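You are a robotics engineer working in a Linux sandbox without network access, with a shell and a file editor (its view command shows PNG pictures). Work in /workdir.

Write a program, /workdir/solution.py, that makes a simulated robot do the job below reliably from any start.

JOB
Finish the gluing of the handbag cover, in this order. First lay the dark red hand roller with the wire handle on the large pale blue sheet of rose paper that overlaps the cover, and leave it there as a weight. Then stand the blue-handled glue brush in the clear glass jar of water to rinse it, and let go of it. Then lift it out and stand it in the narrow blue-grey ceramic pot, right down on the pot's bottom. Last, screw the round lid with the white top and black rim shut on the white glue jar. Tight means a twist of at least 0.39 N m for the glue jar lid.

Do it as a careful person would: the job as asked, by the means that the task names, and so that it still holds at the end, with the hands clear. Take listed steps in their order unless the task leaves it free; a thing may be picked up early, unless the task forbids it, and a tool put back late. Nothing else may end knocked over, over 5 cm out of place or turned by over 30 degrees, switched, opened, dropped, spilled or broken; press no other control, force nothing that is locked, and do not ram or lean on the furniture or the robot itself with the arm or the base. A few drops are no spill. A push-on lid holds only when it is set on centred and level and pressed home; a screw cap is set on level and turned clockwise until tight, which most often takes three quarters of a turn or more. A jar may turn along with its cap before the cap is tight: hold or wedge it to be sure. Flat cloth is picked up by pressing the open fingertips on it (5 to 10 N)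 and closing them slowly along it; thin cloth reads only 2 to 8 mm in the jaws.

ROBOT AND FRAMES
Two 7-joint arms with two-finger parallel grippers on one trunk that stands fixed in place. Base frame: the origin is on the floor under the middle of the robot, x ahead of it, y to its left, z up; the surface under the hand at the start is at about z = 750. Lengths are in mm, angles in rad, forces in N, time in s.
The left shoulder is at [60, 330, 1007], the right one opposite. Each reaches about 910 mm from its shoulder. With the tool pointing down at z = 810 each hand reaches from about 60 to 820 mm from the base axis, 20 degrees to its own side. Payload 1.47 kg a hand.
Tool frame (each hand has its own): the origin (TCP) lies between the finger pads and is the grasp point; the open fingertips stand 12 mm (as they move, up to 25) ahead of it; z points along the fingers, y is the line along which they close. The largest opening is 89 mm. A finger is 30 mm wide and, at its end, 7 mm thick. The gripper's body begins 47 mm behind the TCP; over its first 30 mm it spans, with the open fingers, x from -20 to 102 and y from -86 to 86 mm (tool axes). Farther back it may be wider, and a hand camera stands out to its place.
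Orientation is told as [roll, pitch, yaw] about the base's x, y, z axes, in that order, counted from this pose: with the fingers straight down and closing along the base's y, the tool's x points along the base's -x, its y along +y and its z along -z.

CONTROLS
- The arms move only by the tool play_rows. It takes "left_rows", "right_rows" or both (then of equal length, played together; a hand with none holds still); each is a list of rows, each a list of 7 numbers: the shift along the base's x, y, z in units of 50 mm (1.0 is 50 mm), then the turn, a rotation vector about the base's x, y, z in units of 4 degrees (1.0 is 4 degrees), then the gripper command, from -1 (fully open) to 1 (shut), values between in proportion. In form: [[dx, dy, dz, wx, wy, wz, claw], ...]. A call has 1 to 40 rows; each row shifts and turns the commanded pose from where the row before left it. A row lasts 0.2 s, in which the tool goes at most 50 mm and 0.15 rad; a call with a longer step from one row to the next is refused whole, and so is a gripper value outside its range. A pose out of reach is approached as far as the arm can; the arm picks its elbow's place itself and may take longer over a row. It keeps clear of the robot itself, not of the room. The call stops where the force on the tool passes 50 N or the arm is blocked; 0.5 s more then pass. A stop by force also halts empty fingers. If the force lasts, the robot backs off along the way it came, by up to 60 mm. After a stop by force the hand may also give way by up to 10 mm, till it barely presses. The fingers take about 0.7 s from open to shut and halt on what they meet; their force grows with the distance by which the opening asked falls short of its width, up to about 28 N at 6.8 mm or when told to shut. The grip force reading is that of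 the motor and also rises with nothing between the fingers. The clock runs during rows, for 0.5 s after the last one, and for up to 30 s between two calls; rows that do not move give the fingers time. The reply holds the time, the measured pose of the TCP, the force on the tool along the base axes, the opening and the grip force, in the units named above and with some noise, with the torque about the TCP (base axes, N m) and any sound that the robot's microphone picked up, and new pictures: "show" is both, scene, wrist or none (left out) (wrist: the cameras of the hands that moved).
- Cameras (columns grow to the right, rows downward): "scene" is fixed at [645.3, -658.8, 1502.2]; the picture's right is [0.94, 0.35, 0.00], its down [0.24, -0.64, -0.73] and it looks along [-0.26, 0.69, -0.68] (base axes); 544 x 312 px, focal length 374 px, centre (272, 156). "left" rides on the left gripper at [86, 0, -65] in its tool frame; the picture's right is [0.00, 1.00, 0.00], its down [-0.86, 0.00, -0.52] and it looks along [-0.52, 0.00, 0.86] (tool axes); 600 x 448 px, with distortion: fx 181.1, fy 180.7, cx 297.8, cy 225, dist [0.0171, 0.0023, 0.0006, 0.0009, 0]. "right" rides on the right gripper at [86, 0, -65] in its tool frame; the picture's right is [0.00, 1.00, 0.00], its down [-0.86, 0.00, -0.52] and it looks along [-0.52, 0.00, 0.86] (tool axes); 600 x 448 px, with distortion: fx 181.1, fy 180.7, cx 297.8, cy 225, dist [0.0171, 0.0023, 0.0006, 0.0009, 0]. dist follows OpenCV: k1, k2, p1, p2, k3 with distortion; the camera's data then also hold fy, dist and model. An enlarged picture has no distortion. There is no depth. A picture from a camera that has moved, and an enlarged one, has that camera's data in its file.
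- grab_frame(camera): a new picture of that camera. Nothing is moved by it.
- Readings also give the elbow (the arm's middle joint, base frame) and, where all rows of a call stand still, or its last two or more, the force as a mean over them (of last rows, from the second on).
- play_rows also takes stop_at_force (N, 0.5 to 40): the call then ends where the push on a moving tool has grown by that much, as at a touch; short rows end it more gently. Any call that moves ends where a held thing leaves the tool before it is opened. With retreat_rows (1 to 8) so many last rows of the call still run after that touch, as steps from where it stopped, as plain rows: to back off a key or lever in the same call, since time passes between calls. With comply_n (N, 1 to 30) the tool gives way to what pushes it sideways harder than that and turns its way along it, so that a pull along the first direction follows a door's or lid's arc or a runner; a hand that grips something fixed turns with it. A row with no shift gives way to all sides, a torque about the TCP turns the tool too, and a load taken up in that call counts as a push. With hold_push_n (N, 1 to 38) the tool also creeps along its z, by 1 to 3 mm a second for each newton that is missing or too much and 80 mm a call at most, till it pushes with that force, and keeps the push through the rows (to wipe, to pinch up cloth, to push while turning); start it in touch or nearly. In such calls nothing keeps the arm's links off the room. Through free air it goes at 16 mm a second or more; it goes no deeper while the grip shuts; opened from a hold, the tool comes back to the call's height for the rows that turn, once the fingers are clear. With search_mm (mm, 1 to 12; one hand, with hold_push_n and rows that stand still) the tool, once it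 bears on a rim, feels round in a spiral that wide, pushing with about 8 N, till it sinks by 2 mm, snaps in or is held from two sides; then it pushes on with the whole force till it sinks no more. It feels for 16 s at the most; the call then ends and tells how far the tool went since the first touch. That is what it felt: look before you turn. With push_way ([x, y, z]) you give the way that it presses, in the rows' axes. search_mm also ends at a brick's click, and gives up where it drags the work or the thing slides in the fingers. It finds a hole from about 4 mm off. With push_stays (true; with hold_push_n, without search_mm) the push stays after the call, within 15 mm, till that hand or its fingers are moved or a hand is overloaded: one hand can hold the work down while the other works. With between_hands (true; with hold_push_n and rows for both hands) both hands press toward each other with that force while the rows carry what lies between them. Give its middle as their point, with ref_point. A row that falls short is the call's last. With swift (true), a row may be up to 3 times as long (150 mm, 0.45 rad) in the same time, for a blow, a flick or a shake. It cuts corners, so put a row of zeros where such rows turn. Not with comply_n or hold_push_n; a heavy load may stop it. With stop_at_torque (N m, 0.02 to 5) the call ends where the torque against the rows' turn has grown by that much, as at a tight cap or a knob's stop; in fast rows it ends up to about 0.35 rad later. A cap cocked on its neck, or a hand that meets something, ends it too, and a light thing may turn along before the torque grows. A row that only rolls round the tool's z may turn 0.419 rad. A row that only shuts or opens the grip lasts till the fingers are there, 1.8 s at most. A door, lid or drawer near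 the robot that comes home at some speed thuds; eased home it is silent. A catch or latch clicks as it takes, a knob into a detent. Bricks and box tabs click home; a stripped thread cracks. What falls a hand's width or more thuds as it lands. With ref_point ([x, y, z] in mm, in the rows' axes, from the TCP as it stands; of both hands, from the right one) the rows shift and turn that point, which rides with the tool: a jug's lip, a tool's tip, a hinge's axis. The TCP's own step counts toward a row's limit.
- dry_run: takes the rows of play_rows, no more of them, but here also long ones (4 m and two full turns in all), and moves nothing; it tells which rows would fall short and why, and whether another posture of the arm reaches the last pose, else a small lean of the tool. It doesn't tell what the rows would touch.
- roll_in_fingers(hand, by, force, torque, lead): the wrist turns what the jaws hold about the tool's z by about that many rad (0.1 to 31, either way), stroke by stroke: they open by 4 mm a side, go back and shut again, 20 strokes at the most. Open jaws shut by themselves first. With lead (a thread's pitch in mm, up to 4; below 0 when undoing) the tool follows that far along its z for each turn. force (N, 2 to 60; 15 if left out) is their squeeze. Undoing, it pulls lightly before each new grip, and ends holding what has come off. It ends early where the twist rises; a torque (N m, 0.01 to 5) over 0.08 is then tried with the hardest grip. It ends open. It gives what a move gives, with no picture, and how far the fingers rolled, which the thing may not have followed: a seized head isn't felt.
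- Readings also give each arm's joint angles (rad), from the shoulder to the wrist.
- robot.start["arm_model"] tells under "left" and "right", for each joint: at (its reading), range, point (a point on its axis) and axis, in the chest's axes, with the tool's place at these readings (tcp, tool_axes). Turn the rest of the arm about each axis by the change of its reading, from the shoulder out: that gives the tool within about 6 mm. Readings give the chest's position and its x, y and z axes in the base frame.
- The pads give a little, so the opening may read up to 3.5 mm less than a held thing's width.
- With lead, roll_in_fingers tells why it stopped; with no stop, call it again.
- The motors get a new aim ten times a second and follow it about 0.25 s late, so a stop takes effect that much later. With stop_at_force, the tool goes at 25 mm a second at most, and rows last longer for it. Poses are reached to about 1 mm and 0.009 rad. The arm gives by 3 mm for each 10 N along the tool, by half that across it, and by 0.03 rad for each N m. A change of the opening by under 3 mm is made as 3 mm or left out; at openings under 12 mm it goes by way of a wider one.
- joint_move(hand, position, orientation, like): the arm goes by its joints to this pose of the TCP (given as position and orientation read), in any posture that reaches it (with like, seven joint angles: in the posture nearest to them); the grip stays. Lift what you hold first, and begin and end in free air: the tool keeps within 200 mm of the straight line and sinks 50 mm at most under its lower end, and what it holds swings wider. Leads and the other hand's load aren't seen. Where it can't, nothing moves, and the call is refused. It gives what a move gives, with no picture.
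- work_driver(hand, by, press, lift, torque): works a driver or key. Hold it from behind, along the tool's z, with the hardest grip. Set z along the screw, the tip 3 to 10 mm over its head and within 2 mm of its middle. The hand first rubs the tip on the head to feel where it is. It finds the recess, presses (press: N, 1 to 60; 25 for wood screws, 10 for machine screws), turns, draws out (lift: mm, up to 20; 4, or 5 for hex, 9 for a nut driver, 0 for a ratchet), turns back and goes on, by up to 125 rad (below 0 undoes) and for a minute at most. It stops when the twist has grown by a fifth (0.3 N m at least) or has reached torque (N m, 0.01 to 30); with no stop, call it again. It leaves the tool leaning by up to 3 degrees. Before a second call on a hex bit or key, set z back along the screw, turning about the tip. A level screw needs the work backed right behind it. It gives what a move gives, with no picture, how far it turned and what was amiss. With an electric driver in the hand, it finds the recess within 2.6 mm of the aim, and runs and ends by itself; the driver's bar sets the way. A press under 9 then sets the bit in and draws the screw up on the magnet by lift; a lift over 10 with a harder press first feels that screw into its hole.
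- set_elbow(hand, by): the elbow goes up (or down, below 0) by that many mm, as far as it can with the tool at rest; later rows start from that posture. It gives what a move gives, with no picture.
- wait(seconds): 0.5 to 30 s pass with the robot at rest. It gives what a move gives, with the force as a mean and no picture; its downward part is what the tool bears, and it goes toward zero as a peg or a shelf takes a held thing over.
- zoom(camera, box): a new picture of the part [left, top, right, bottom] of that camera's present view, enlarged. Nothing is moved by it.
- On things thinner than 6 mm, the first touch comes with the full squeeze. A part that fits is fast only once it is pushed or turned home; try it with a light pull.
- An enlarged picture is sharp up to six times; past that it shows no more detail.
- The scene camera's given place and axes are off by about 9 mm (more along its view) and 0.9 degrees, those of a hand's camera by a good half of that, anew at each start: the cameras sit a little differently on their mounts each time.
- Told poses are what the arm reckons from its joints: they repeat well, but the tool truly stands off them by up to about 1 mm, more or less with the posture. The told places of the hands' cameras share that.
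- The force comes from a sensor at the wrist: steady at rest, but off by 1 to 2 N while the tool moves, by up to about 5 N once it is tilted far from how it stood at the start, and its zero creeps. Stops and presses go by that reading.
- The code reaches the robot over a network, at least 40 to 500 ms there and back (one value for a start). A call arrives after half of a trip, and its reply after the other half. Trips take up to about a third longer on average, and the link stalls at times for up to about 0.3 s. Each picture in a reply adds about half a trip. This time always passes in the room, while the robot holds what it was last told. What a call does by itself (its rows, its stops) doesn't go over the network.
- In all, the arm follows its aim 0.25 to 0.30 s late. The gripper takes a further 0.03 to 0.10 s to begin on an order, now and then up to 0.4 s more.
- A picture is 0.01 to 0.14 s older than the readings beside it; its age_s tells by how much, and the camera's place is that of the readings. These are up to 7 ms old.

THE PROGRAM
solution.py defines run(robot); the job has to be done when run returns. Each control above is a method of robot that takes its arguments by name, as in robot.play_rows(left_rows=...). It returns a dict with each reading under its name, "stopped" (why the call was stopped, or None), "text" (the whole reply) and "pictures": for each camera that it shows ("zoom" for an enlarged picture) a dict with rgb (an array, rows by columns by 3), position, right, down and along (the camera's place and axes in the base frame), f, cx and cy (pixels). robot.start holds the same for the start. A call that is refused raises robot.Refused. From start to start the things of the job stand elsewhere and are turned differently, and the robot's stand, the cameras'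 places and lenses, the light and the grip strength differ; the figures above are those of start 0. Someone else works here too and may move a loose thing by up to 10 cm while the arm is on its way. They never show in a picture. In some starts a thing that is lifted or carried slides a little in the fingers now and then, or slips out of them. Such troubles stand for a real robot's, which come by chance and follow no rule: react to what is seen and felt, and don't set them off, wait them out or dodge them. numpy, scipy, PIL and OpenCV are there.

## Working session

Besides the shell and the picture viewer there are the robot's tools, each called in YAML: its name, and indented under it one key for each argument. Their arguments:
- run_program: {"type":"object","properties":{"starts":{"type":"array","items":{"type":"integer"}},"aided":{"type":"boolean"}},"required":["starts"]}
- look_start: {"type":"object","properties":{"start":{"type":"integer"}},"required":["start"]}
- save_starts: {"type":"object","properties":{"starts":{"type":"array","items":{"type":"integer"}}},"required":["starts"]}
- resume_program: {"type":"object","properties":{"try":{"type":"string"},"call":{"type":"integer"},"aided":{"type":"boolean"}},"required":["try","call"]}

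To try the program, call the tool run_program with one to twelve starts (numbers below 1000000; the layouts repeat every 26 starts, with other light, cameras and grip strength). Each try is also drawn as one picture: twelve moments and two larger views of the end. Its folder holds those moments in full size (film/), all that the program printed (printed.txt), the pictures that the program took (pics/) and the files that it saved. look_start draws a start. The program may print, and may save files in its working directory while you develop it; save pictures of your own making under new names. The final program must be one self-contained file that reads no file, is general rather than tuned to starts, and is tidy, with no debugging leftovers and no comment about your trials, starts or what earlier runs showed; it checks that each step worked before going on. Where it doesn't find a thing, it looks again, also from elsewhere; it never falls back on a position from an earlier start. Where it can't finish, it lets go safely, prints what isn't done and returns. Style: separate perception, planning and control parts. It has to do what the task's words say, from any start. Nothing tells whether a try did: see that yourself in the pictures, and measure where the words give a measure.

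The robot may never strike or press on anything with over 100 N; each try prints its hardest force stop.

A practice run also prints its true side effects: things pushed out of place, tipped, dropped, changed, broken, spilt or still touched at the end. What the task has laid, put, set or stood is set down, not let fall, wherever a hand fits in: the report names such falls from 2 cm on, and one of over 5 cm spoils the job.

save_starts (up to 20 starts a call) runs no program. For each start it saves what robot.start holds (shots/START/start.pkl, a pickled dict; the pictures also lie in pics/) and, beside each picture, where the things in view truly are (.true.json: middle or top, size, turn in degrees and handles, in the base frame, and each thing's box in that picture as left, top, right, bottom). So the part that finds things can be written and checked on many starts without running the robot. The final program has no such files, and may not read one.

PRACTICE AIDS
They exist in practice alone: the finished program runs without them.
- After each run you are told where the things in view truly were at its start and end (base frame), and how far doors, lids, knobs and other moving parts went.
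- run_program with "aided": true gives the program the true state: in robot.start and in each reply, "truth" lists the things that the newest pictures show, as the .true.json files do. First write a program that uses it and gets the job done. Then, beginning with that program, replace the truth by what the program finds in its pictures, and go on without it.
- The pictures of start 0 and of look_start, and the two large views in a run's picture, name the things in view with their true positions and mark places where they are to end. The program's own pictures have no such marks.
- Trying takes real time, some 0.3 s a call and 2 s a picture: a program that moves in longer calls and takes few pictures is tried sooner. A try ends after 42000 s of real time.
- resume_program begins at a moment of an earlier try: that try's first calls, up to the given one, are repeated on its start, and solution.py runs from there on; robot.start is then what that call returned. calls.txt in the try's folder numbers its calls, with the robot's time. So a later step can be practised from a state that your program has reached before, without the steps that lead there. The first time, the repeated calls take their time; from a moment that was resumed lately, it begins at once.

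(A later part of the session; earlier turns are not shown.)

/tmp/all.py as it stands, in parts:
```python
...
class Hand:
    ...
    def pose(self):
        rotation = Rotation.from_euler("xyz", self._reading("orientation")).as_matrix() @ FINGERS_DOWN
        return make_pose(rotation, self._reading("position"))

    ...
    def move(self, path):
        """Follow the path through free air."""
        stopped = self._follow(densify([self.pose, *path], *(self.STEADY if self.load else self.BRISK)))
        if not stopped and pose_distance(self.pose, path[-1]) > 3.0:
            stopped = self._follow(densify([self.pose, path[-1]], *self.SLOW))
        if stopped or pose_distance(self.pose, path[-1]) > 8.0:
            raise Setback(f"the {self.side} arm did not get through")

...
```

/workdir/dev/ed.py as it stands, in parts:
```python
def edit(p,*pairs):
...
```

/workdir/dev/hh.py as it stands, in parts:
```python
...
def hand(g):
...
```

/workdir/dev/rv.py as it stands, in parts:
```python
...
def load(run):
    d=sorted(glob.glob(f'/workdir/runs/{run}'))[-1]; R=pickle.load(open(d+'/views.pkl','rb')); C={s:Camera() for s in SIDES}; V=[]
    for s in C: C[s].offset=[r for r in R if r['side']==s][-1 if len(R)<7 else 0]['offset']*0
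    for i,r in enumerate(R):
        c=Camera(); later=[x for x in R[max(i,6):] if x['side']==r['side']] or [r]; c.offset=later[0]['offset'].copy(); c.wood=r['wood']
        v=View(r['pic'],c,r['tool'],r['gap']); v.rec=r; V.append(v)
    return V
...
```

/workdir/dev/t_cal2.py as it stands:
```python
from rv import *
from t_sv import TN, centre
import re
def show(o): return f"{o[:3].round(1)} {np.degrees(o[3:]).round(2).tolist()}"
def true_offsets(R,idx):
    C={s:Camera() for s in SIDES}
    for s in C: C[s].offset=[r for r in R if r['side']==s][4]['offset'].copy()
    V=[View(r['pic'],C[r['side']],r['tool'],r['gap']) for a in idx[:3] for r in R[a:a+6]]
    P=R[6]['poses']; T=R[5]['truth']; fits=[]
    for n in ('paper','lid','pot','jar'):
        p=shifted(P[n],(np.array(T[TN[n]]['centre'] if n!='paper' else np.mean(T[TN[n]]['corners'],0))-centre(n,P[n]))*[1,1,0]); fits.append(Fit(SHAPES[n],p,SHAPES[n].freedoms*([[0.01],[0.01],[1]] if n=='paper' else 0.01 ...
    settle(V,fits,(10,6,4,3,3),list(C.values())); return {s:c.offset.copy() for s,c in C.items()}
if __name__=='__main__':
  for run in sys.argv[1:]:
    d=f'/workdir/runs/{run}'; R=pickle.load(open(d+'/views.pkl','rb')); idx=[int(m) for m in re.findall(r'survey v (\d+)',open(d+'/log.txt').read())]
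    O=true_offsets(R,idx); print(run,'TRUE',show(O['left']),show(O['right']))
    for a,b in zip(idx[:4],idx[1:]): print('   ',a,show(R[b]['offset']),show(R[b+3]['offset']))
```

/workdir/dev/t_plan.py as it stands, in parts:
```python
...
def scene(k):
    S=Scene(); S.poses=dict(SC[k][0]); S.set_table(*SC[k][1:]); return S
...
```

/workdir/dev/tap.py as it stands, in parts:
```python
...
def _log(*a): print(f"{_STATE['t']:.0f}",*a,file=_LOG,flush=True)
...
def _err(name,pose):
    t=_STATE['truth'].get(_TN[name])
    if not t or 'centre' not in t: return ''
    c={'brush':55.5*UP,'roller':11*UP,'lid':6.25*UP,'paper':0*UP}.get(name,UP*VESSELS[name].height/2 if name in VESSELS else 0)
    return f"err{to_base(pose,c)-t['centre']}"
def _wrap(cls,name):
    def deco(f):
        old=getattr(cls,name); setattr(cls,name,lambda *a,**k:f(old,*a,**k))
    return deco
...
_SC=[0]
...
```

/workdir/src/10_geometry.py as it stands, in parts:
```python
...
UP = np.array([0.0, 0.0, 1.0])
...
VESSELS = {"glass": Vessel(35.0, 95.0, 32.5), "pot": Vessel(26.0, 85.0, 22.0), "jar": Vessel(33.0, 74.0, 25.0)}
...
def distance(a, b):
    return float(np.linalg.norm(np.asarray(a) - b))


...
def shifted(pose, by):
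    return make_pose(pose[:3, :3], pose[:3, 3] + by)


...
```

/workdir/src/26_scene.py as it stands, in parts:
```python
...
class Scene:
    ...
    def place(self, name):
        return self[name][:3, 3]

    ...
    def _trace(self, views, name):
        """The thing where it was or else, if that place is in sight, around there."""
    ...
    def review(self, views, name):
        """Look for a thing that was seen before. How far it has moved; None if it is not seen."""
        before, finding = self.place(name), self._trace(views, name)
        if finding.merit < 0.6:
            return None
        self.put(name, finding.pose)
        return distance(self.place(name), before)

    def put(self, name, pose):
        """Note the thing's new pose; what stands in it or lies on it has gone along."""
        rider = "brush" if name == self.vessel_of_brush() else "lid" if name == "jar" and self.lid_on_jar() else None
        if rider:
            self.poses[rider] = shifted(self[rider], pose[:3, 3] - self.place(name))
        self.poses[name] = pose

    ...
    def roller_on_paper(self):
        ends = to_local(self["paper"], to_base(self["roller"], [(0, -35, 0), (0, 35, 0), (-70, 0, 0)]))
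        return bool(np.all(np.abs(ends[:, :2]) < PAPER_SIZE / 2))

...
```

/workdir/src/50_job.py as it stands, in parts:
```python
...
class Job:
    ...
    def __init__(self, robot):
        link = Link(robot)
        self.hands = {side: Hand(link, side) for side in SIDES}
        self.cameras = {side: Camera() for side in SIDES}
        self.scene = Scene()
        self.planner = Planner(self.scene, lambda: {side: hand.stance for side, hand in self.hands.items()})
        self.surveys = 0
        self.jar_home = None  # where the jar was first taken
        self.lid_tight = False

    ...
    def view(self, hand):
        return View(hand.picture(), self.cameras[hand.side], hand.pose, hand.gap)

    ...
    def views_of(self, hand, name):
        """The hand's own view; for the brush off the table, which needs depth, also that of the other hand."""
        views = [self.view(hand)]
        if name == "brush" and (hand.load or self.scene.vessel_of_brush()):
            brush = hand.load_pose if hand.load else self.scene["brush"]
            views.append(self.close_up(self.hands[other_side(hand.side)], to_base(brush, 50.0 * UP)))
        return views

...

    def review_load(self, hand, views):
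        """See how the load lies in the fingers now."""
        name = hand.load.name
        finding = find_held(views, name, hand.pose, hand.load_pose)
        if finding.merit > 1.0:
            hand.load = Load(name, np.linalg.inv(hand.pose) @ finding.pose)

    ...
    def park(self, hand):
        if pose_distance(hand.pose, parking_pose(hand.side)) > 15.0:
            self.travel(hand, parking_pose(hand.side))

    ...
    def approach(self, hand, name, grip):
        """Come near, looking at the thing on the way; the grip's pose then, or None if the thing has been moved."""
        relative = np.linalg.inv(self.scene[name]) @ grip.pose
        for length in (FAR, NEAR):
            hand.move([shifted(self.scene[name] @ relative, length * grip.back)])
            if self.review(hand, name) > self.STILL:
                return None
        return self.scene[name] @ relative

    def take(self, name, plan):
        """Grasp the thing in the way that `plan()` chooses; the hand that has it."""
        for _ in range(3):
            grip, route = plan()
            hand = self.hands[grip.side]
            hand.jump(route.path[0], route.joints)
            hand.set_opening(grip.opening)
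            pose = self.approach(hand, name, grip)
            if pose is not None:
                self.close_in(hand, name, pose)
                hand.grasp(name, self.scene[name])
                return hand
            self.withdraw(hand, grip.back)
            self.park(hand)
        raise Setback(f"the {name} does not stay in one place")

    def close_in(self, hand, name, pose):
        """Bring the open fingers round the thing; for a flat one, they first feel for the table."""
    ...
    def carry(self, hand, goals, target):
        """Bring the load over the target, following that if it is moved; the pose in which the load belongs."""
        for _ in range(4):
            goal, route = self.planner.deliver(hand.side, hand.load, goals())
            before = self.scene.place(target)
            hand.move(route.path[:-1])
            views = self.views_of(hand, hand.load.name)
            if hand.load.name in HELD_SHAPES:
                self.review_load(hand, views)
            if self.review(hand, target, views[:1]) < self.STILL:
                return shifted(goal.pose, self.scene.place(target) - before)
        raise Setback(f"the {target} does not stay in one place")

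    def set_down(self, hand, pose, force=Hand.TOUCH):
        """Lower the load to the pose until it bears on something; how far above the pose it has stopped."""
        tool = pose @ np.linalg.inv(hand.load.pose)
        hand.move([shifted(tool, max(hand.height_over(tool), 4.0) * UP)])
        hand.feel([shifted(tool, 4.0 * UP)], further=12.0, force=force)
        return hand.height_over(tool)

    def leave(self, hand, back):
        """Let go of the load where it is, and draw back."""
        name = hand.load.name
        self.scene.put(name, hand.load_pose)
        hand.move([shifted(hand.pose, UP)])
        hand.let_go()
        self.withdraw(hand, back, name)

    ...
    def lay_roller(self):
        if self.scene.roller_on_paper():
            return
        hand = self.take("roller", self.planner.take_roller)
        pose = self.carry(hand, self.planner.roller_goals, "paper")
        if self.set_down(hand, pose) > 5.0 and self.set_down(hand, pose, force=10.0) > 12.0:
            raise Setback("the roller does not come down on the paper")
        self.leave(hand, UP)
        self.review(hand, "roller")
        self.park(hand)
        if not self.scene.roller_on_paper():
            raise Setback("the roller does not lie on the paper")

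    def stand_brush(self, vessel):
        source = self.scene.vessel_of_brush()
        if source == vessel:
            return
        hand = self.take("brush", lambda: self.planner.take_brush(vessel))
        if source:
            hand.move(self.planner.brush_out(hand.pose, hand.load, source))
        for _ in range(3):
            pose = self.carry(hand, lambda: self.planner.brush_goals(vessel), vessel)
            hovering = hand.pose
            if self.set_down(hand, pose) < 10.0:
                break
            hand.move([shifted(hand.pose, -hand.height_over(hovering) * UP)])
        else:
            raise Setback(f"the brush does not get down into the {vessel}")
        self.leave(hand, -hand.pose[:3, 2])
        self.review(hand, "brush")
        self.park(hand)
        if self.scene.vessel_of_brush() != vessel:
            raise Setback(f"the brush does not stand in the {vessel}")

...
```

```bash
cd /workdir; cat src/34_plans.py
```

```text
# A way to take a thing: the pose of the tool, the direction in which it backs off, the opening before.
Grip = namedtuple("Grip", "cost side pose back opening")
# A place for a held thing: its pose there, and the shifts from there through which it arrives.
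Goal = namedtuple("Goal", "cost pose arrival")
# The hand that holds the jar, and the pose of the jar, whose x then points to that hand.
Workplace = namedtuple("Workplace", "side pose")

WIDTHS = {"roller": 11.5, "brush": 8.8, "lid": 61.0, "jar": 65.5}  # what the jaws read when they hold it
FAR, NEAR = 120.0, 55.0  # from where the hand looks at a thing that it is about to take
CLEAR_OF_TABLE = 1.2
HOLDER_LEAN, TURNER_LEAN, STROKE = deg(65), deg(22), deg(25)


def finger_depth(rotation, gap):
    """How far the lowest corner of the fingertips lies under the TCP."""
    return 15.0 * abs(rotation[2, 0]) + (gap / 2 + 7.0) * abs(rotation[2, 1]) - fingertip(gap) * rotation[2, 2]


def over_table(rotation, gap, point, across):
    """The pose in which the fingertips just clear the table, with `point` between the pads at x = `across`."""
    ahead = (point[2] - TABLE - CLEAR_OF_TABLE - finger_depth(rotation, gap) - rotation[2, 0] * across) / rotation[2, 2]
    return make_pose(rotation, point, (across, 0.0, ahead))


def tool_azimuth(pose):
    """Where a tool that closes level, with its camera below, leans toward."""
    return azimuth_of(np.cross(pose[:3, 1], UP))


def awkwardness(chain, pose):
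    """A guess, without kinematics, at how hard the pose is to reach."""
    wrist = to_base(pose, -247.0 * UP) - chain.shoulder
    out = np.linalg.norm(wrist[:2])
    facing = unit(wrist * [1.0, 1.0, 0.0]) @ pose[:3, 2]
    return (max(0.0, np.linalg.norm(wrist) - 560.0) / 150.0 + max(0.0, 260.0 - out) / 150.0
            + 0.8 * max(0.0, 0.3 - facing))


def held_pose(name, thing, tool):
    """Where the thing will be in the tool frame once the pads have centred it, and lined it up."""
    if name in ("lid", "jar"):
        thing = make_pose(turn(UP * tool_azimuth(tool)), thing[:3, 3])
    pose = np.linalg.inv(tool) @ thing
    if name == "brush":
        pose[:3, :3] = turn([0.0, math.atan2(pose[0, 2], pose[2, 2]), 0.0])
    pose[1, 3] = 0.0
    return pose


def holder_pose(foot, azimuth):
    """The hand takes the jar's body from the side, with its camera on top."""
    return make_pose(leaning(azimuth, HOLDER_LEAN, camera_below=False), raised(foot, 29.0), (0.0, 0.0, 12.0))


def turner_pose(foot, azimuth, height=0.0):
    """The hand holds a lid that is `height` over the table, leaning clear of the hand that holds the jar."""
    grip = over_table(leaning(azimuth, TURNER_LEAN), WIDTHS["lid"], raised(foot, 8.0), 7.0)
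    return shifted(grip, height * UP)


def lid_arrival(azimuth):
    """The lid comes in from the turning hand's side, under the other hand's camera."""
    return [35.0 * UP - 60.0 * heading(azimuth), -15.0 * heading(azimuth)]


class Planner:
    """Chooses hands, grips and routes for the scene as it is known; `stances()` tells where the arms are."""

    def __init__(self, scene, stances):
        self.scene, self.stances = scene, stances

    def room(self, side, *spared):
        return Room(self.scene, self.stances()[other_side(side)], spared)

    def chain(self, side):
        return self.stances()[side].chain

    def take(self, name, grips, sequel=None, spared=()):
        """The best grip and the route to it. `sequel(side, stance, load)` is the route that has to follow."""
        rooms = {side: self.room(side, name, *spared) for side in SIDES}

        def routes_of(grip):
            path = [shifted(grip.pose, length * grip.back) for length in (FAR, 0.0)]
            load = Load(name, held_pose(name, self.scene[name], grip.pose))
            for route in ways_down(rooms[grip.side], self.chain(grip.side), path, grip.opening):
                then = sequel(grip.side, route.end._replace(gap=WIDTHS[name]), load) if sequel else route._replace(cost=0.0)
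                yield then and route._replace(cost=route.cost + then.cost)

        ranked = [grip._replace(cost=grip.cost + awkwardness(self.chain(grip.side), grip.pose)) for grip in grips]
        return self._required(cheapest(ranked, routes_of), f"to take the {name}")

    def bring(self, side, stance, load, goals, patience=6):
        """The best goal and the route to it, or None."""
        room = self.room(side, load.name)
        release = np.linalg.inv(load.pose)

        def routes_of(goal):
            arrival = [shifted(goal.pose @ release, shift) for shift in (*goal.arrival, 0.0)]
            return [way_across(room, stance, load, arrival)] if stance.chain.postures(arrival[-1]) else []

        ranked = [goal._replace(cost=goal.cost + awkwardness(stance.chain, goal.pose @ release)) for goal in goals]
        return cheapest(ranked, routes_of, patience)

    def deliver(self, side, load, goals):
        return self._required(self.bring(side, self.stances()[side], load, goals), f"to carry the {load.name}")

    def then_to(self, goals):
        """A sequel for `take`: the thing has to get to one of the goals."""
        return lambda side, stance, load: (self.bring(side, stance, load, goals, patience=2) or (None, None))[1]

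    @staticmethod
    def _required(choice, purpose):
        if choice is None:
            raise Setback(f"there is no free way {purpose}")
        return choice

    # The roller

    def roller_grips(self):
        """From above, on the two wires of the handle, close behind the roller."""
        point = to_base(self.scene["roller"], (-39.0, 0.0, 6.5))
        azimuth = azimuth_of(self.scene["roller"][:3, 0])
        return [Grip(0.6 * abs(lean) + 0.3 * (flip == 0.0), side,
                     over_table(leaning(azimuth + flip, lean), WIDTHS["roller"], point, 18.0 * lean), UP, 34.0)
                for side in SIDES for flip in (0.0, math.pi) for lean in (0.0, deg(20), -deg(20))]

    def take_roller(self):
        return self.take("roller", self.roller_grips(), self.then_to(self.roller_goals()))

    def roller_goals(self):
        """On the middle of the paper, and along it, with as little turning as may be."""
        now, along = (azimuth_of(self.scene[name][:3, 0]) for name in ("roller", "paper"))
        return [Goal(0.3 * abs(wrap(along + angle - now)) + 0.5 * abs(math.sin(angle)),
                     make_pose(turn(UP * (along + angle)), self.scene.place("paper") + UP, (-35.0, 0.0, 0.0)), [60.0 * UP])
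                for angle in np.arange(0.0, 2 * math.pi, deg(30))]

    # The brush

    def brush_grips(self):
        """Near the handle's end, slanting toward the bristles, which the camera then has in view."""
        brush = self.scene["brush"]
        if self.scene.vessel_of_brush():
            poses = [(slant, brush @ make_pose(turn(UP * roll) @ turn([0.0, -slant, 0.0]), np.zeros(3), (0.0, 0.0, 12.0)))
                     for slant in (deg(45), deg(30), deg(60)) for roll in np.arange(0.0, 2 * math.pi, deg(20))]
            return [Grip(0.8 * abs(slant - deg(45)) + 0.6 * abs(pose[2, 1]), side, pose, -pose[:3, 2], 44.0)
                    for slant, pose in poses if pose[2, 2] < -0.2 for side in SIDES]
        grips = []
        for along, lean, roll, flip in itertools.product((0.0, -13.0, 20.0), (15.0, 0.0, 30.0, -15.0), (0.0, -12.0, 12.0), (0, 1)):
            rotation = turn(deg(roll) * brush[:3, 2]) @ leaning(azimuth_of(brush[:3, 2]), deg(lean), camera_below=flip)
            pose = over_table(rotation, WIDTHS["brush"], to_base(brush, along * UP), deg(lean) * (11.0 if flip else -11.0))
            cost = abs(along) / 25.0 + abs(lean - 15.0) / 70.0 + abs(roll) / 12.0 + 0.8 * flip
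            grips += [Grip(cost, side, pose, UP, 26.0) for side in SIDES]
        return grips

    def brush_goals(self, vessel):
        """On the vessel's bottom, leaning away from the hand, as it will when let go; in the pot, not toward the jar."""
        foot = self.scene.place(vessel)
        lean, aside = (deg(17), 9.0) if vessel == "glass" else (deg(6), 4.0)
        to_jar = self.scene.poses.get("jar", np.eye(4))[:3, 3] - foot
        in_the_way = 0.4 * (vessel == "pot" and np.linalg.norm(to_jar) < 180.0)
        return [Goal(in_the_way * (1.0 + unit(to_jar) @ heading(azimuth)),
                     make_pose(leaning(azimuth, -lean), foot + VESSEL_FLOOR * UP - aside * heading(azimuth), BRUSH_TIP * UP),
                     [(VESSELS[vessel].height + 25.0) * UP])
                for azimuth in np.arange(0.0, 2 * math.pi, deg(20))]

    def brush_out(self, tool, load, vessel):
        """The path of the tool that sets the brush upright in the middle of the vessel, and then draws it out."""
        brush = tool @ load.pose
        rotation = turn(turn_between(brush[:3, 2], -UP)) @ brush[:3, :3]
        tip = self.scene.place(vessel) + (VESSEL_FLOOR + 12.0) * UP
        upright = make_pose(rotation, tip, BRUSH_TIP * UP) @ np.linalg.inv(load.pose)
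        return [upright, shifted(upright, VESSELS[vessel].height * UP)]

    def brush_out_then_to(self, goals):
        """A sequel for `take`: the brush is drawn out of its vessel, and then has to get to one of the goals."""
        def sequel(side, stance, load):
            path = self.brush_out(stance.pose, load, self.scene.vessel_of_brush())
            room = self.room(side, "brush")
            out = follow(room, stance, path, crowding(room.hand_clearance(sampled(path), stance.gap)))
            then = out and self.then_to(goals)(side, out.end, load)
            return then and then._replace(cost=then.cost + 0.5 * out.cost)
        return sequel

    def take_brush(self, vessel):
        """The grip on the brush and the route to it; with that grip, the brush can be stood in the vessel."""
        sequel = self.brush_out_then_to if self.scene.vessel_of_brush() else self.then_to
        return self.take("brush", self.brush_grips(), sequel(self.brush_goals(vessel)))

    # The jar and its lid

    def jar_goals(self, pose):
        return [Goal(0.0, pose, [8.0 * UP])]

    def take_jar(self, workplace):
        """The grip on the jar and the route to it; with that grip, the jar can be brought to the workplace."""
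        foot = self.scene.place("jar")
        if distance(workplace.pose[:3, 3], foot) < 1.0:
            azimuths, sequel = [azimuth_of(workplace.pose[:3, 0])], None
        else:
            azimuths, sequel = np.arange(0.0, 2 * math.pi, deg(15)), self.then_to(self.jar_goals(workplace.pose))
        return self.take("jar", [Grip(0.0, workplace.side, holder_pose(foot, azimuth + math.pi), UP, OPEN) for azimuth in azimuths], sequel)

    def take_lid(self, holder):
        """The grip on the lid and the route to it, for the hand that does not hold the jar."""
        side, lid = other_side(holder), self.scene.place("lid")
        if self.scene.lid_on_jar():
            pose = turner_pose(lid, tool_azimuth(self.stances()[holder].pose) + STROKE, lid[2] - TABLE)
            return self.take("lid", [Grip(0.0, side, pose, -pose[:3, 2], OPEN)], spared=["jar"])
        grips = [Grip(0.0, side, turner_pose(lid, azimuth), UP, 78.0) for azimuth in np.arange(0.0, 2 * math.pi, deg(12))]
        return self.take("lid", grips, self.then_to(self.lid_goals(holder)))

    def turning_room(self, holder):
        return Room(self.scene, holder, ("jar", "lid"))

    def turnings(self, side, holder, foot):
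        """The routes on which this hand comes in opposite the holding hand and makes a stroke on the lid."""
        azimuth = tool_azimuth(holder.pose)
        stroke = [turner_pose(foot, azimuth + angle, LID_SEATED) for angle in np.linspace(STROKE, -STROKE, 5)]
        hovering = turner_pose(foot, azimuth + STROKE, LID_HOVERING)
        path = [shifted(hovering, shift) for shift in (*lid_arrival(azimuth), 0.0)] + stroke
        return ways_down(self.turning_room(holder), self.chain(side), path, 72.0)

    def workplaces(self):
        """Choices of the holding hand and its pose for the screwing, where the jar stands or else nearby."""
        home = self.scene.place("jar")
        spots = [home] + [home + length * way for length in (45.0, 90.0, 140.0, 200.0) for way in circle(10)]
        spots = [spot for spot in spots if spot is home or self.scene.has_room_for_jar(spot)]
        options = []
        for side, spot, azimuth in itertools.product(SIDES, spots, np.arange(0.0, 2 * math.pi, deg(15))):
            turner, pose = self.chain(other_side(side)), holder_pose(spot, azimuth)
            lid_reach = distance(self.scene.place("lid")[:2], turner.shoulder[:2])
            cost = (distance(spot, home) / 200.0 + 0.8 * (spot is not home) + max(0.0, lid_reach - 700.0) / 30.0
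                    + awkwardness(self.chain(side), pose) + awkwardness(turner, turner_pose(spot, azimuth + math.pi, LID_SEATED))
                    + 0.7 * (1.0 + SIDES[side] * math.sin(azimuth)))
            options.append((cost, side, pose, spot))
        return options

    def workplace(self):
        """Which hand is to hold the jar, and where, while the lid is screwed on."""
        rooms = {side: self.room(side, "jar") for side in SIDES}

        def routes_of(option):
            _, side, pose, spot = option
            for holding in ways_down(rooms[side], self.chain(side), [shifted(pose, FAR * UP), pose], OPEN)[:1]:
                for turning in self.turnings(other_side(side), holding.end._replace(gap=WIDTHS["jar"]), spot):
                    yield holding._replace(cost=holding.cost + turning.cost)

        (_, side, pose, spot), _ = self._required(cheapest(self.workplaces(), routes_of, 25), "for both hands to the jar")
        return Workplace(side, make_pose(turn(UP * tool_azimuth(pose)), spot))

    def lid_goals(self, holder):
        """Over the jar's neck, turned as for the first stroke."""
        azimuth = tool_azimuth(self.stances()[holder].pose)
        pose = make_pose(turn(UP * (azimuth + STROKE)), self.scene.place("jar") + LID_HOVERING * UP)
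        return [Goal(0.0, pose, lid_arrival(azimuth))]


def other_side(side):
    return "left" if side == "right" else "right"


def parking_pose(side):
    """High up beside the table, with the camera facing it."""
    return make_pose(leaning(-SIDES[side] * deg(60), deg(42)), [300.0, SIDES[side] * 500.0, TABLE + 400.0])


def survey_poses(side, number):
    """Three looks at the hand's half of the table, from sides far enough apart to calibrate its camera."""
    poses = []
    for azimuth, lean, back in ((0.0, 0.0, 170.0), (115.0, -18.0, 90.0), (225.0, 8.0, 200.0)):
        azimuth = SIDES[side] * deg(azimuth + (0.0, -25.0, 20.0)[number % 3])
        eye = raised([470.0, SIDES[side] * 170.0], 380.0) - back * heading(azimuth)
        poses.append(make_pose(leaning(azimuth, deg(lean)), eye, CAMERA_PLACE))
    return poses
```

```bash
cd /workdir; cat dev/tap.py dev/sum.sh dev/ed.py; cat dev/t_nb.py
```

```text
# ---------------- development tap (not part of the final program) ----------------
import pickle, time, traceback
_LOG=open('log.txt','w'); _VIEWS=[]; _STATE={'truth':{},'t':0.0,'job':None}
np.set_printoptions(precision=1,suppress=True,linewidth=200)
def _log(*a): print(f"{_STATE['t']:.0f}",*a,file=_LOG,flush=True)
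def _d(p): return f"{p[:3,3].round(1)} az{math.degrees(azimuth_of(p[:3,2])):.0f}/{math.degrees(math.acos(max(-1,min(1,-p[2,2])))):.1f}"
_TN={'paper':'rose paper','lid':'glue jar lid','roller':'brayer roller','brush':'glue brush','glass':'rinsing jar','pot':'brush pot','jar':'glue jar'}
def _err(name,pose):
    t=_STATE['truth'].get(_TN[name])
    if not t or 'centre' not in t: return ''
    c={'brush':55.5*UP,'roller':11*UP,'lid':6.25*UP,'paper':0*UP}.get(name,UP*VESSELS[name].height/2 if name in VESSELS else 0)
    return f"err{to_base(pose,c)-t['centre']}"
def _wrap(cls,name):
    def deco(f):
        old=getattr(cls,name); setattr(cls,name,lambda *a,**k:f(old,*a,**k))
    return deco
_N=[0]
@_wrap(Link,'call')
def _(old,self,name,**k):
    _N[0]+=1
    try: r=old(self,name,**k)
    except Setback as e: _log('REFUSED',name,str(e)[:200]); raise
    _STATE['t']=self.readings.get('t',0)
    if name in('grab_frame','zoom') and r.get('truth'):
        for t in r['truth']:
            if 'centre' in t: _STATE['truth'][t['name']]=t
    if r.get('stopped') and 'as much as was asked' not in r['stopped'] and 'amount asked' not in r['stopped']: _log('STOP',_N[0],r['stopped'][:150])
    for line in r.get('text','').splitlines():
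        if 'sound' in line.lower() or 'heard' in line.lower(): _log('SOUND',line[:150])
    return r
@_wrap(View,'__init__')
def _(old,self,picture,camera,tool,gap):
    old(self,picture,camera,tool,gap); self.index=len(_VIEWS)
    _VIEWS.append(dict(pic=picture,side=min(SIDES,key=lambda s:distance(_STATE['job'].hands[s].pose[:3,3],tool[:3,3])),sway=camera.play is Camera.SWAY,tool=tool,gap=gap,offset=camera.offset.copy(),wood=camera.wood,call=_N[0],
        poses=dict(_STATE['job'].scene.poses),loads={s:h.load and (h.load.name,h.load.pose) for s,h in _STATE['job'].hands.items()},
        stances={s:(h.pose,h.stance.joints,h.gap) for s,h in _STATE['job'].hands.items()},truth=dict(_STATE['truth'])))
_M={}
@_wrap(Scene,'_search')
def _(old,self,views,name):
    f=old(self,views,name); _M[name]=f.merit; return f
@_wrap(Scene,'survey')
def _(old,self,views):
    old(self,views); _log('survey v',views[0].index,' '.join(f"{n} {_M[n]:.1f}{_err(n,p) or p[:3,3].round()}" for n,p in self.poses.items()),'MISSING' if len(self.poses)<7 else '')
_SC=[0]
_bf=best_finding
def best_finding(*a,**k):
    f=_bf(*a,**k); _SC[0]=f.merit; return f
_fh=find_held
def find_held(*a):
    f=_fh(*a); _SC[0]=f.merit; return f
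@_wrap(Scene,'_trace')
def _(old,*a):
    f=old(*a); _SC[0]=f.merit; return f
@_wrap(Scene,'review')
def _(old,self,views,name):
    m=old(self,views,name); _log(' review',name,'v',[v.index for v in views],'moved',m and round(m,1),f"m{_SC[0]:.2f}",_err(name,self.poses[name]),_d(self.poses[name]) if name=='brush' else ''); return m
@_wrap(Job,'review_load')
def _(old,self,hand,views):
    b=hand.load.pose; e=_err(hand.load.name,hand.load_pose); old(self,hand,views); a=hand.load.pose
    _log(' held',hand.load.name,'v',[v.index for v in views],f"m{_SC[0]:.2f}",'shift',(a-b)[:3,3],'turn',np.degrees(turn_vector(a[:3,:3]@b[:3,:3].T)),e,'>',_err(hand.load.name,hand.load_pose))
@_wrap(Planner,'take')
def _(old,self,name,*a,**k):
    t=time.time(); g,r=old(self,name,*a,**k); _log('TAKE',name,g.side,_d(g.pose),f"cost {r.cost:.1f} call {_N[0]} ({time.time()-t:.0f}s)"); return g,r
@_wrap(Planner,'deliver')
def _(old,self,side,load,goals):
    g,r=old(self,side,load,goals); _log('CARRY',load.name,_d(r.path[-1]),f"top {max(p[2,3] for p in r.path):.0f} cost {r.cost:.1f} call {_N[0]}"); return g,r
@_wrap(Hand,'grasp')
def _(old,self,name,pose):
    try: old(self,name,pose)
    finally:
        if not _STATE.get('screw'): _log(' grasp',name,'gap',self.gap,'F',self._reading('contact_force'),self._reading('grasp_force'))
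@_wrap(Hand,'feel')
def _(old,self,path,*a,**k):
    r=old(self,path,*a,**k); _log(' feel',r,'off',self.pose[:3,3]-path[-1][:3,3],'F',self._reading('contact_force')); return r
@_wrap(Hand,'move')
def _(old,self,path):
    try: old(self,path)
    except Setback: _log(' move failed',_d(self.pose),'for',_d(path[-1]),self.stance.joints.round(2).tolist(),self._reading('contact_force')); raise
@_wrap(Hand,'search_seat')
def _(old,self):
    b=self.load_pose; old(self); _log(' search',b[:3,3],'>',self.load_pose[:3,3])
@_wrap(Screwing,'_stroke')
def _(old,self):
    _STATE['screw']=S=[0]; h=self.hand
    try: return old(self)
    finally:
        _STATE['screw']=None; o=_STATE['job'].hands[other_side(h.side)]
        if len(S)>1: _log(f" stroke z{h.pose[2,3]:.1f} gap{h.gap}/{o.gap} F{h._reading('contact_force')} slack {S[1][1]:.2f} other {o.torque_about(self.lid[:3,3]):.2f}",' '.join(f"{math.degrees(wrap(S[1][0]-a)):.0f}:{x-S[1][1]:.2f}" for a,x in S[2:]))
@_wrap(Hand,'torque_about')
def _(old,self,p):
    r=old(self,p)
    if _STATE.get('screw'): _STATE['screw'].append((tool_azimuth(self.pose),r))
    return r
@_wrap(Job,'free_hands')
def _(old,self):
    import sys; _log('SETBACK',sys.exc_info()[1],'call',_N[0]); old(self)
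def run(robot):
    t=time.time(); job=_STATE['job']=Job(robot)
    try: job.do()
    except Exception: _log(traceback.format_exc()); raise
    finally:
        _log('END calls',_N[0],'views',len(_VIEWS),f"real {time.time()-t:.0f}s"); pickle.dump(_VIEWS,open('views.pkl','wb'))
#!/bin/bash
# sum.sh RUN [pattern]
for d in $(ls -dv /workdir/runs/$1_start*); do echo "== $(basename $d)"; grep -E "${2:-SETBACK|MISSING|REFUSED|SOUND|STOP|END|None|failed|Trace|Error|held|stroke|search|grasp}" $d/log.txt | grep -v "it sank and bears" | cut -c1-${3:-190}; done
def edit(p,*pairs):
    p='/workdir/'+p; s=open(p).read()
    for a,b in pairs:
        if isinstance(a,tuple):
            assert s.count(a[0])==1,(p,a,s.count(a[0])); i=s.index(a[0]); j=s.index(a[1],i+1) if a[1] else len(s); s=s[:i]+b+s[j:]
        else:
            assert s.count(a)==1,(p,a,s.count(a)); s=s.replace(a,b)
    open(p,'w').write(s)
# neighbour review in the working hand's views: false alarms, and detection of simulated moves
from t_cal2 import *
import multiprocessing as mp
def one(d):
    run=os.path.basename(d); V=load(run); log=open(d+'/log.txt').read(); out=[]; inland=map_table(V[:6]); rng=np.random.default_rng(0)
    for i in sorted({int(i) for i in re.findall(r'review \w+ v \[(\d+)',log)})[:22]:
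        v=V[i]; T=v.rec['truth']
        if v.focal[0]>200: continue
        for name in VESSELS:
            P=v.rec['poses']
            if name not in P or distance(centre(name,P[name]),T[TN[name]]['centre'])>8 or any(l and l[0]==name for l in v.rec['loads'].values()): continue
            for size in (0,rng.uniform(30,100)):
                S=Scene(); S.inland=inland; S.poses=dict(P); S.put(name,shifted(P[name],size*heading(rng.uniform(0,7)))); b=S.place(name)
                f=S._trace([v],name); out.append((name,size>0,distance(f.pose[:3,3],b),f.merit,distance(v.tool[:2,3],b[:2]),distance(f.pose[:3,3],P[name][:3,3]),f'{run[:3]}/{run[9:]}:{i}'))
    return out
if __name__=='__main__':
    runs=[d for p in sys.argv[1:] for d in sorted(glob.glob(f'/workdir/runs/{p}*'))]
    with mp.Pool(2) as P: res=sum(P.map(one,runs,1),[])
    for n in VESSELS:
        for lim in (220,2000):
            A=[r for r in res if r[0]==n and not r[1] and r[4]<lim]; F=[r for r in A if r[2]>20 and r[3]>1]
            B=[r for r in res if r[0]==n and r[1] and r[4]<lim]
            print(n,lim,len(A),'false',len(F),[(round(r[2]),round(r[3],1),round(r[4]),r[6]) for r in sorted(F,key=lambda r:-r[3])[:4]],'detected',sum(r[2]>20 and r[3]>1.3 for r in B),'of',len(B))
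```

```bash
cd /workdir; python - <<'PY'
import sys; sys.path.insert(0,'dev')
from ed import edit
edit('src/50_job.py',
('''        self.jar_home = None  # where the jar was first taken
''','''        self.placed = set()  # the things that were set down on purpose when they were last held
        self.jar_home = None  # where the jar was first taken
'''),
('''    def review_load(self, hand, views):''','''    def all_still(self, hand, name, views):
        """Look at the thing and at the vessels around it; whether they are all where they were taken to be."""
        busy = [name] + [other.load.name for other in self.hands.values() if other.load]
        shifts = [self.scene.notice(views[:1], vessel) for vessel in VESSELS if vessel not in busy]
        return max([self.review(hand, name, views), *shifts]) < self.STILL

    def review_load(self, hand, views):'''),
('''            if self.review(hand, name) > self.STILL:
                return None
''','''            if not self.all_still(hand, name, self.views_of(hand, name)):
                return None
'''),
('''the grip's pose then, or None if the thing has been moved."""''','''the grip's pose then, or None if something has been moved."""'''),
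('''                self.close_in(hand, name, pose)
''','''                self.placed.discard(name)
                self.close_in(hand, name, pose)
'''),
('''            if self.review(hand, target, views[:1]) < self.STILL:
''','''            if self.all_still(hand, target, views[:1]):
'''),
('''        self.scene.put(name, hand.load_pose)
        hand.move([shifted(hand.pose, UP)])
''','''        self.scene.put(name, hand.load_pose)
        self.placed.add(name)
        hand.move([shifted(hand.pose, UP)])
'''),
('''        if self.scene.roller_on_paper():
            return
''','''        if "roller" in self.placed and self.scene.roller_on_paper():
            return
'''),
('''        self.leave(hand, UP)
        self.review(hand, "roller")
        self.park(hand)
''','''        self.leave(hand, UP)
        views = [self.view(hand)]
        self.review(hand, "roller", views)
        self.scene.notice(views, "paper")
        self.park(hand)
'''),
('''        if source == vessel:
            return
''','''        if "brush" in self.placed and source == vessel:
            return
'''),
('''            if self.set_down(hand, pose) < 10.0:
                break
''','''            if self.set_down(hand, pose) < 10.0 and self.review(hand, vessel) < self.STILL:
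                break
'''),
)
edit('src/26_scene.py',
('''    def put(self, name, pose):''','''    def notice(self, views, name):
        """Take note if the views show plainly that the thing has been moved; how far, or else 0."""
        if name not in self.poses:
            return 0.0
        finding = self._trace(views, name)
        moved = distance(finding.pose[:3, 3], self.place(name))
        if finding.merit < 1.3 or moved < 20.0:
            return 0.0
        self.put(name, finding.pose)
        return moved

    def put(self, name, pose):'''))
edit('dev/tap.py',('''@_wrap(Job,'review_load')''','''@_wrap(Scene,'notice')
def _(old,self,views,name):
    m=old(self,views,name)
    if m: _log(' NOTICE',name,'v',[v.index for v in views],'moved',round(m,1),f"m{_SC[0]:.2f}",_err(name,self.poses[name]))
    return m
@_wrap(Job,'review_load')'''))
PY
sed -i 's/SETBACK|MISSING/SETBACK|NOTICE|MISSING/' dev/sum.sh; dev/build.sh; grep -n "VESSELS" src/10_geometry.py src/22_shapes.py | head
```

```text
2015 lines
src/10_geometry.py:18:VESSELS = {"glass": Vessel(35.0, 95.0, 32.5), "pot": Vessel(26.0, 85.0, 22.0), "jar": Vessel(33.0, 74.0, 25.0)}
src/10_geometry.py:29:    **{name: [((0, 0, 0), (0, 0, vessel.height), vessel.radius)] for name, vessel in VESSELS.items()},
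```

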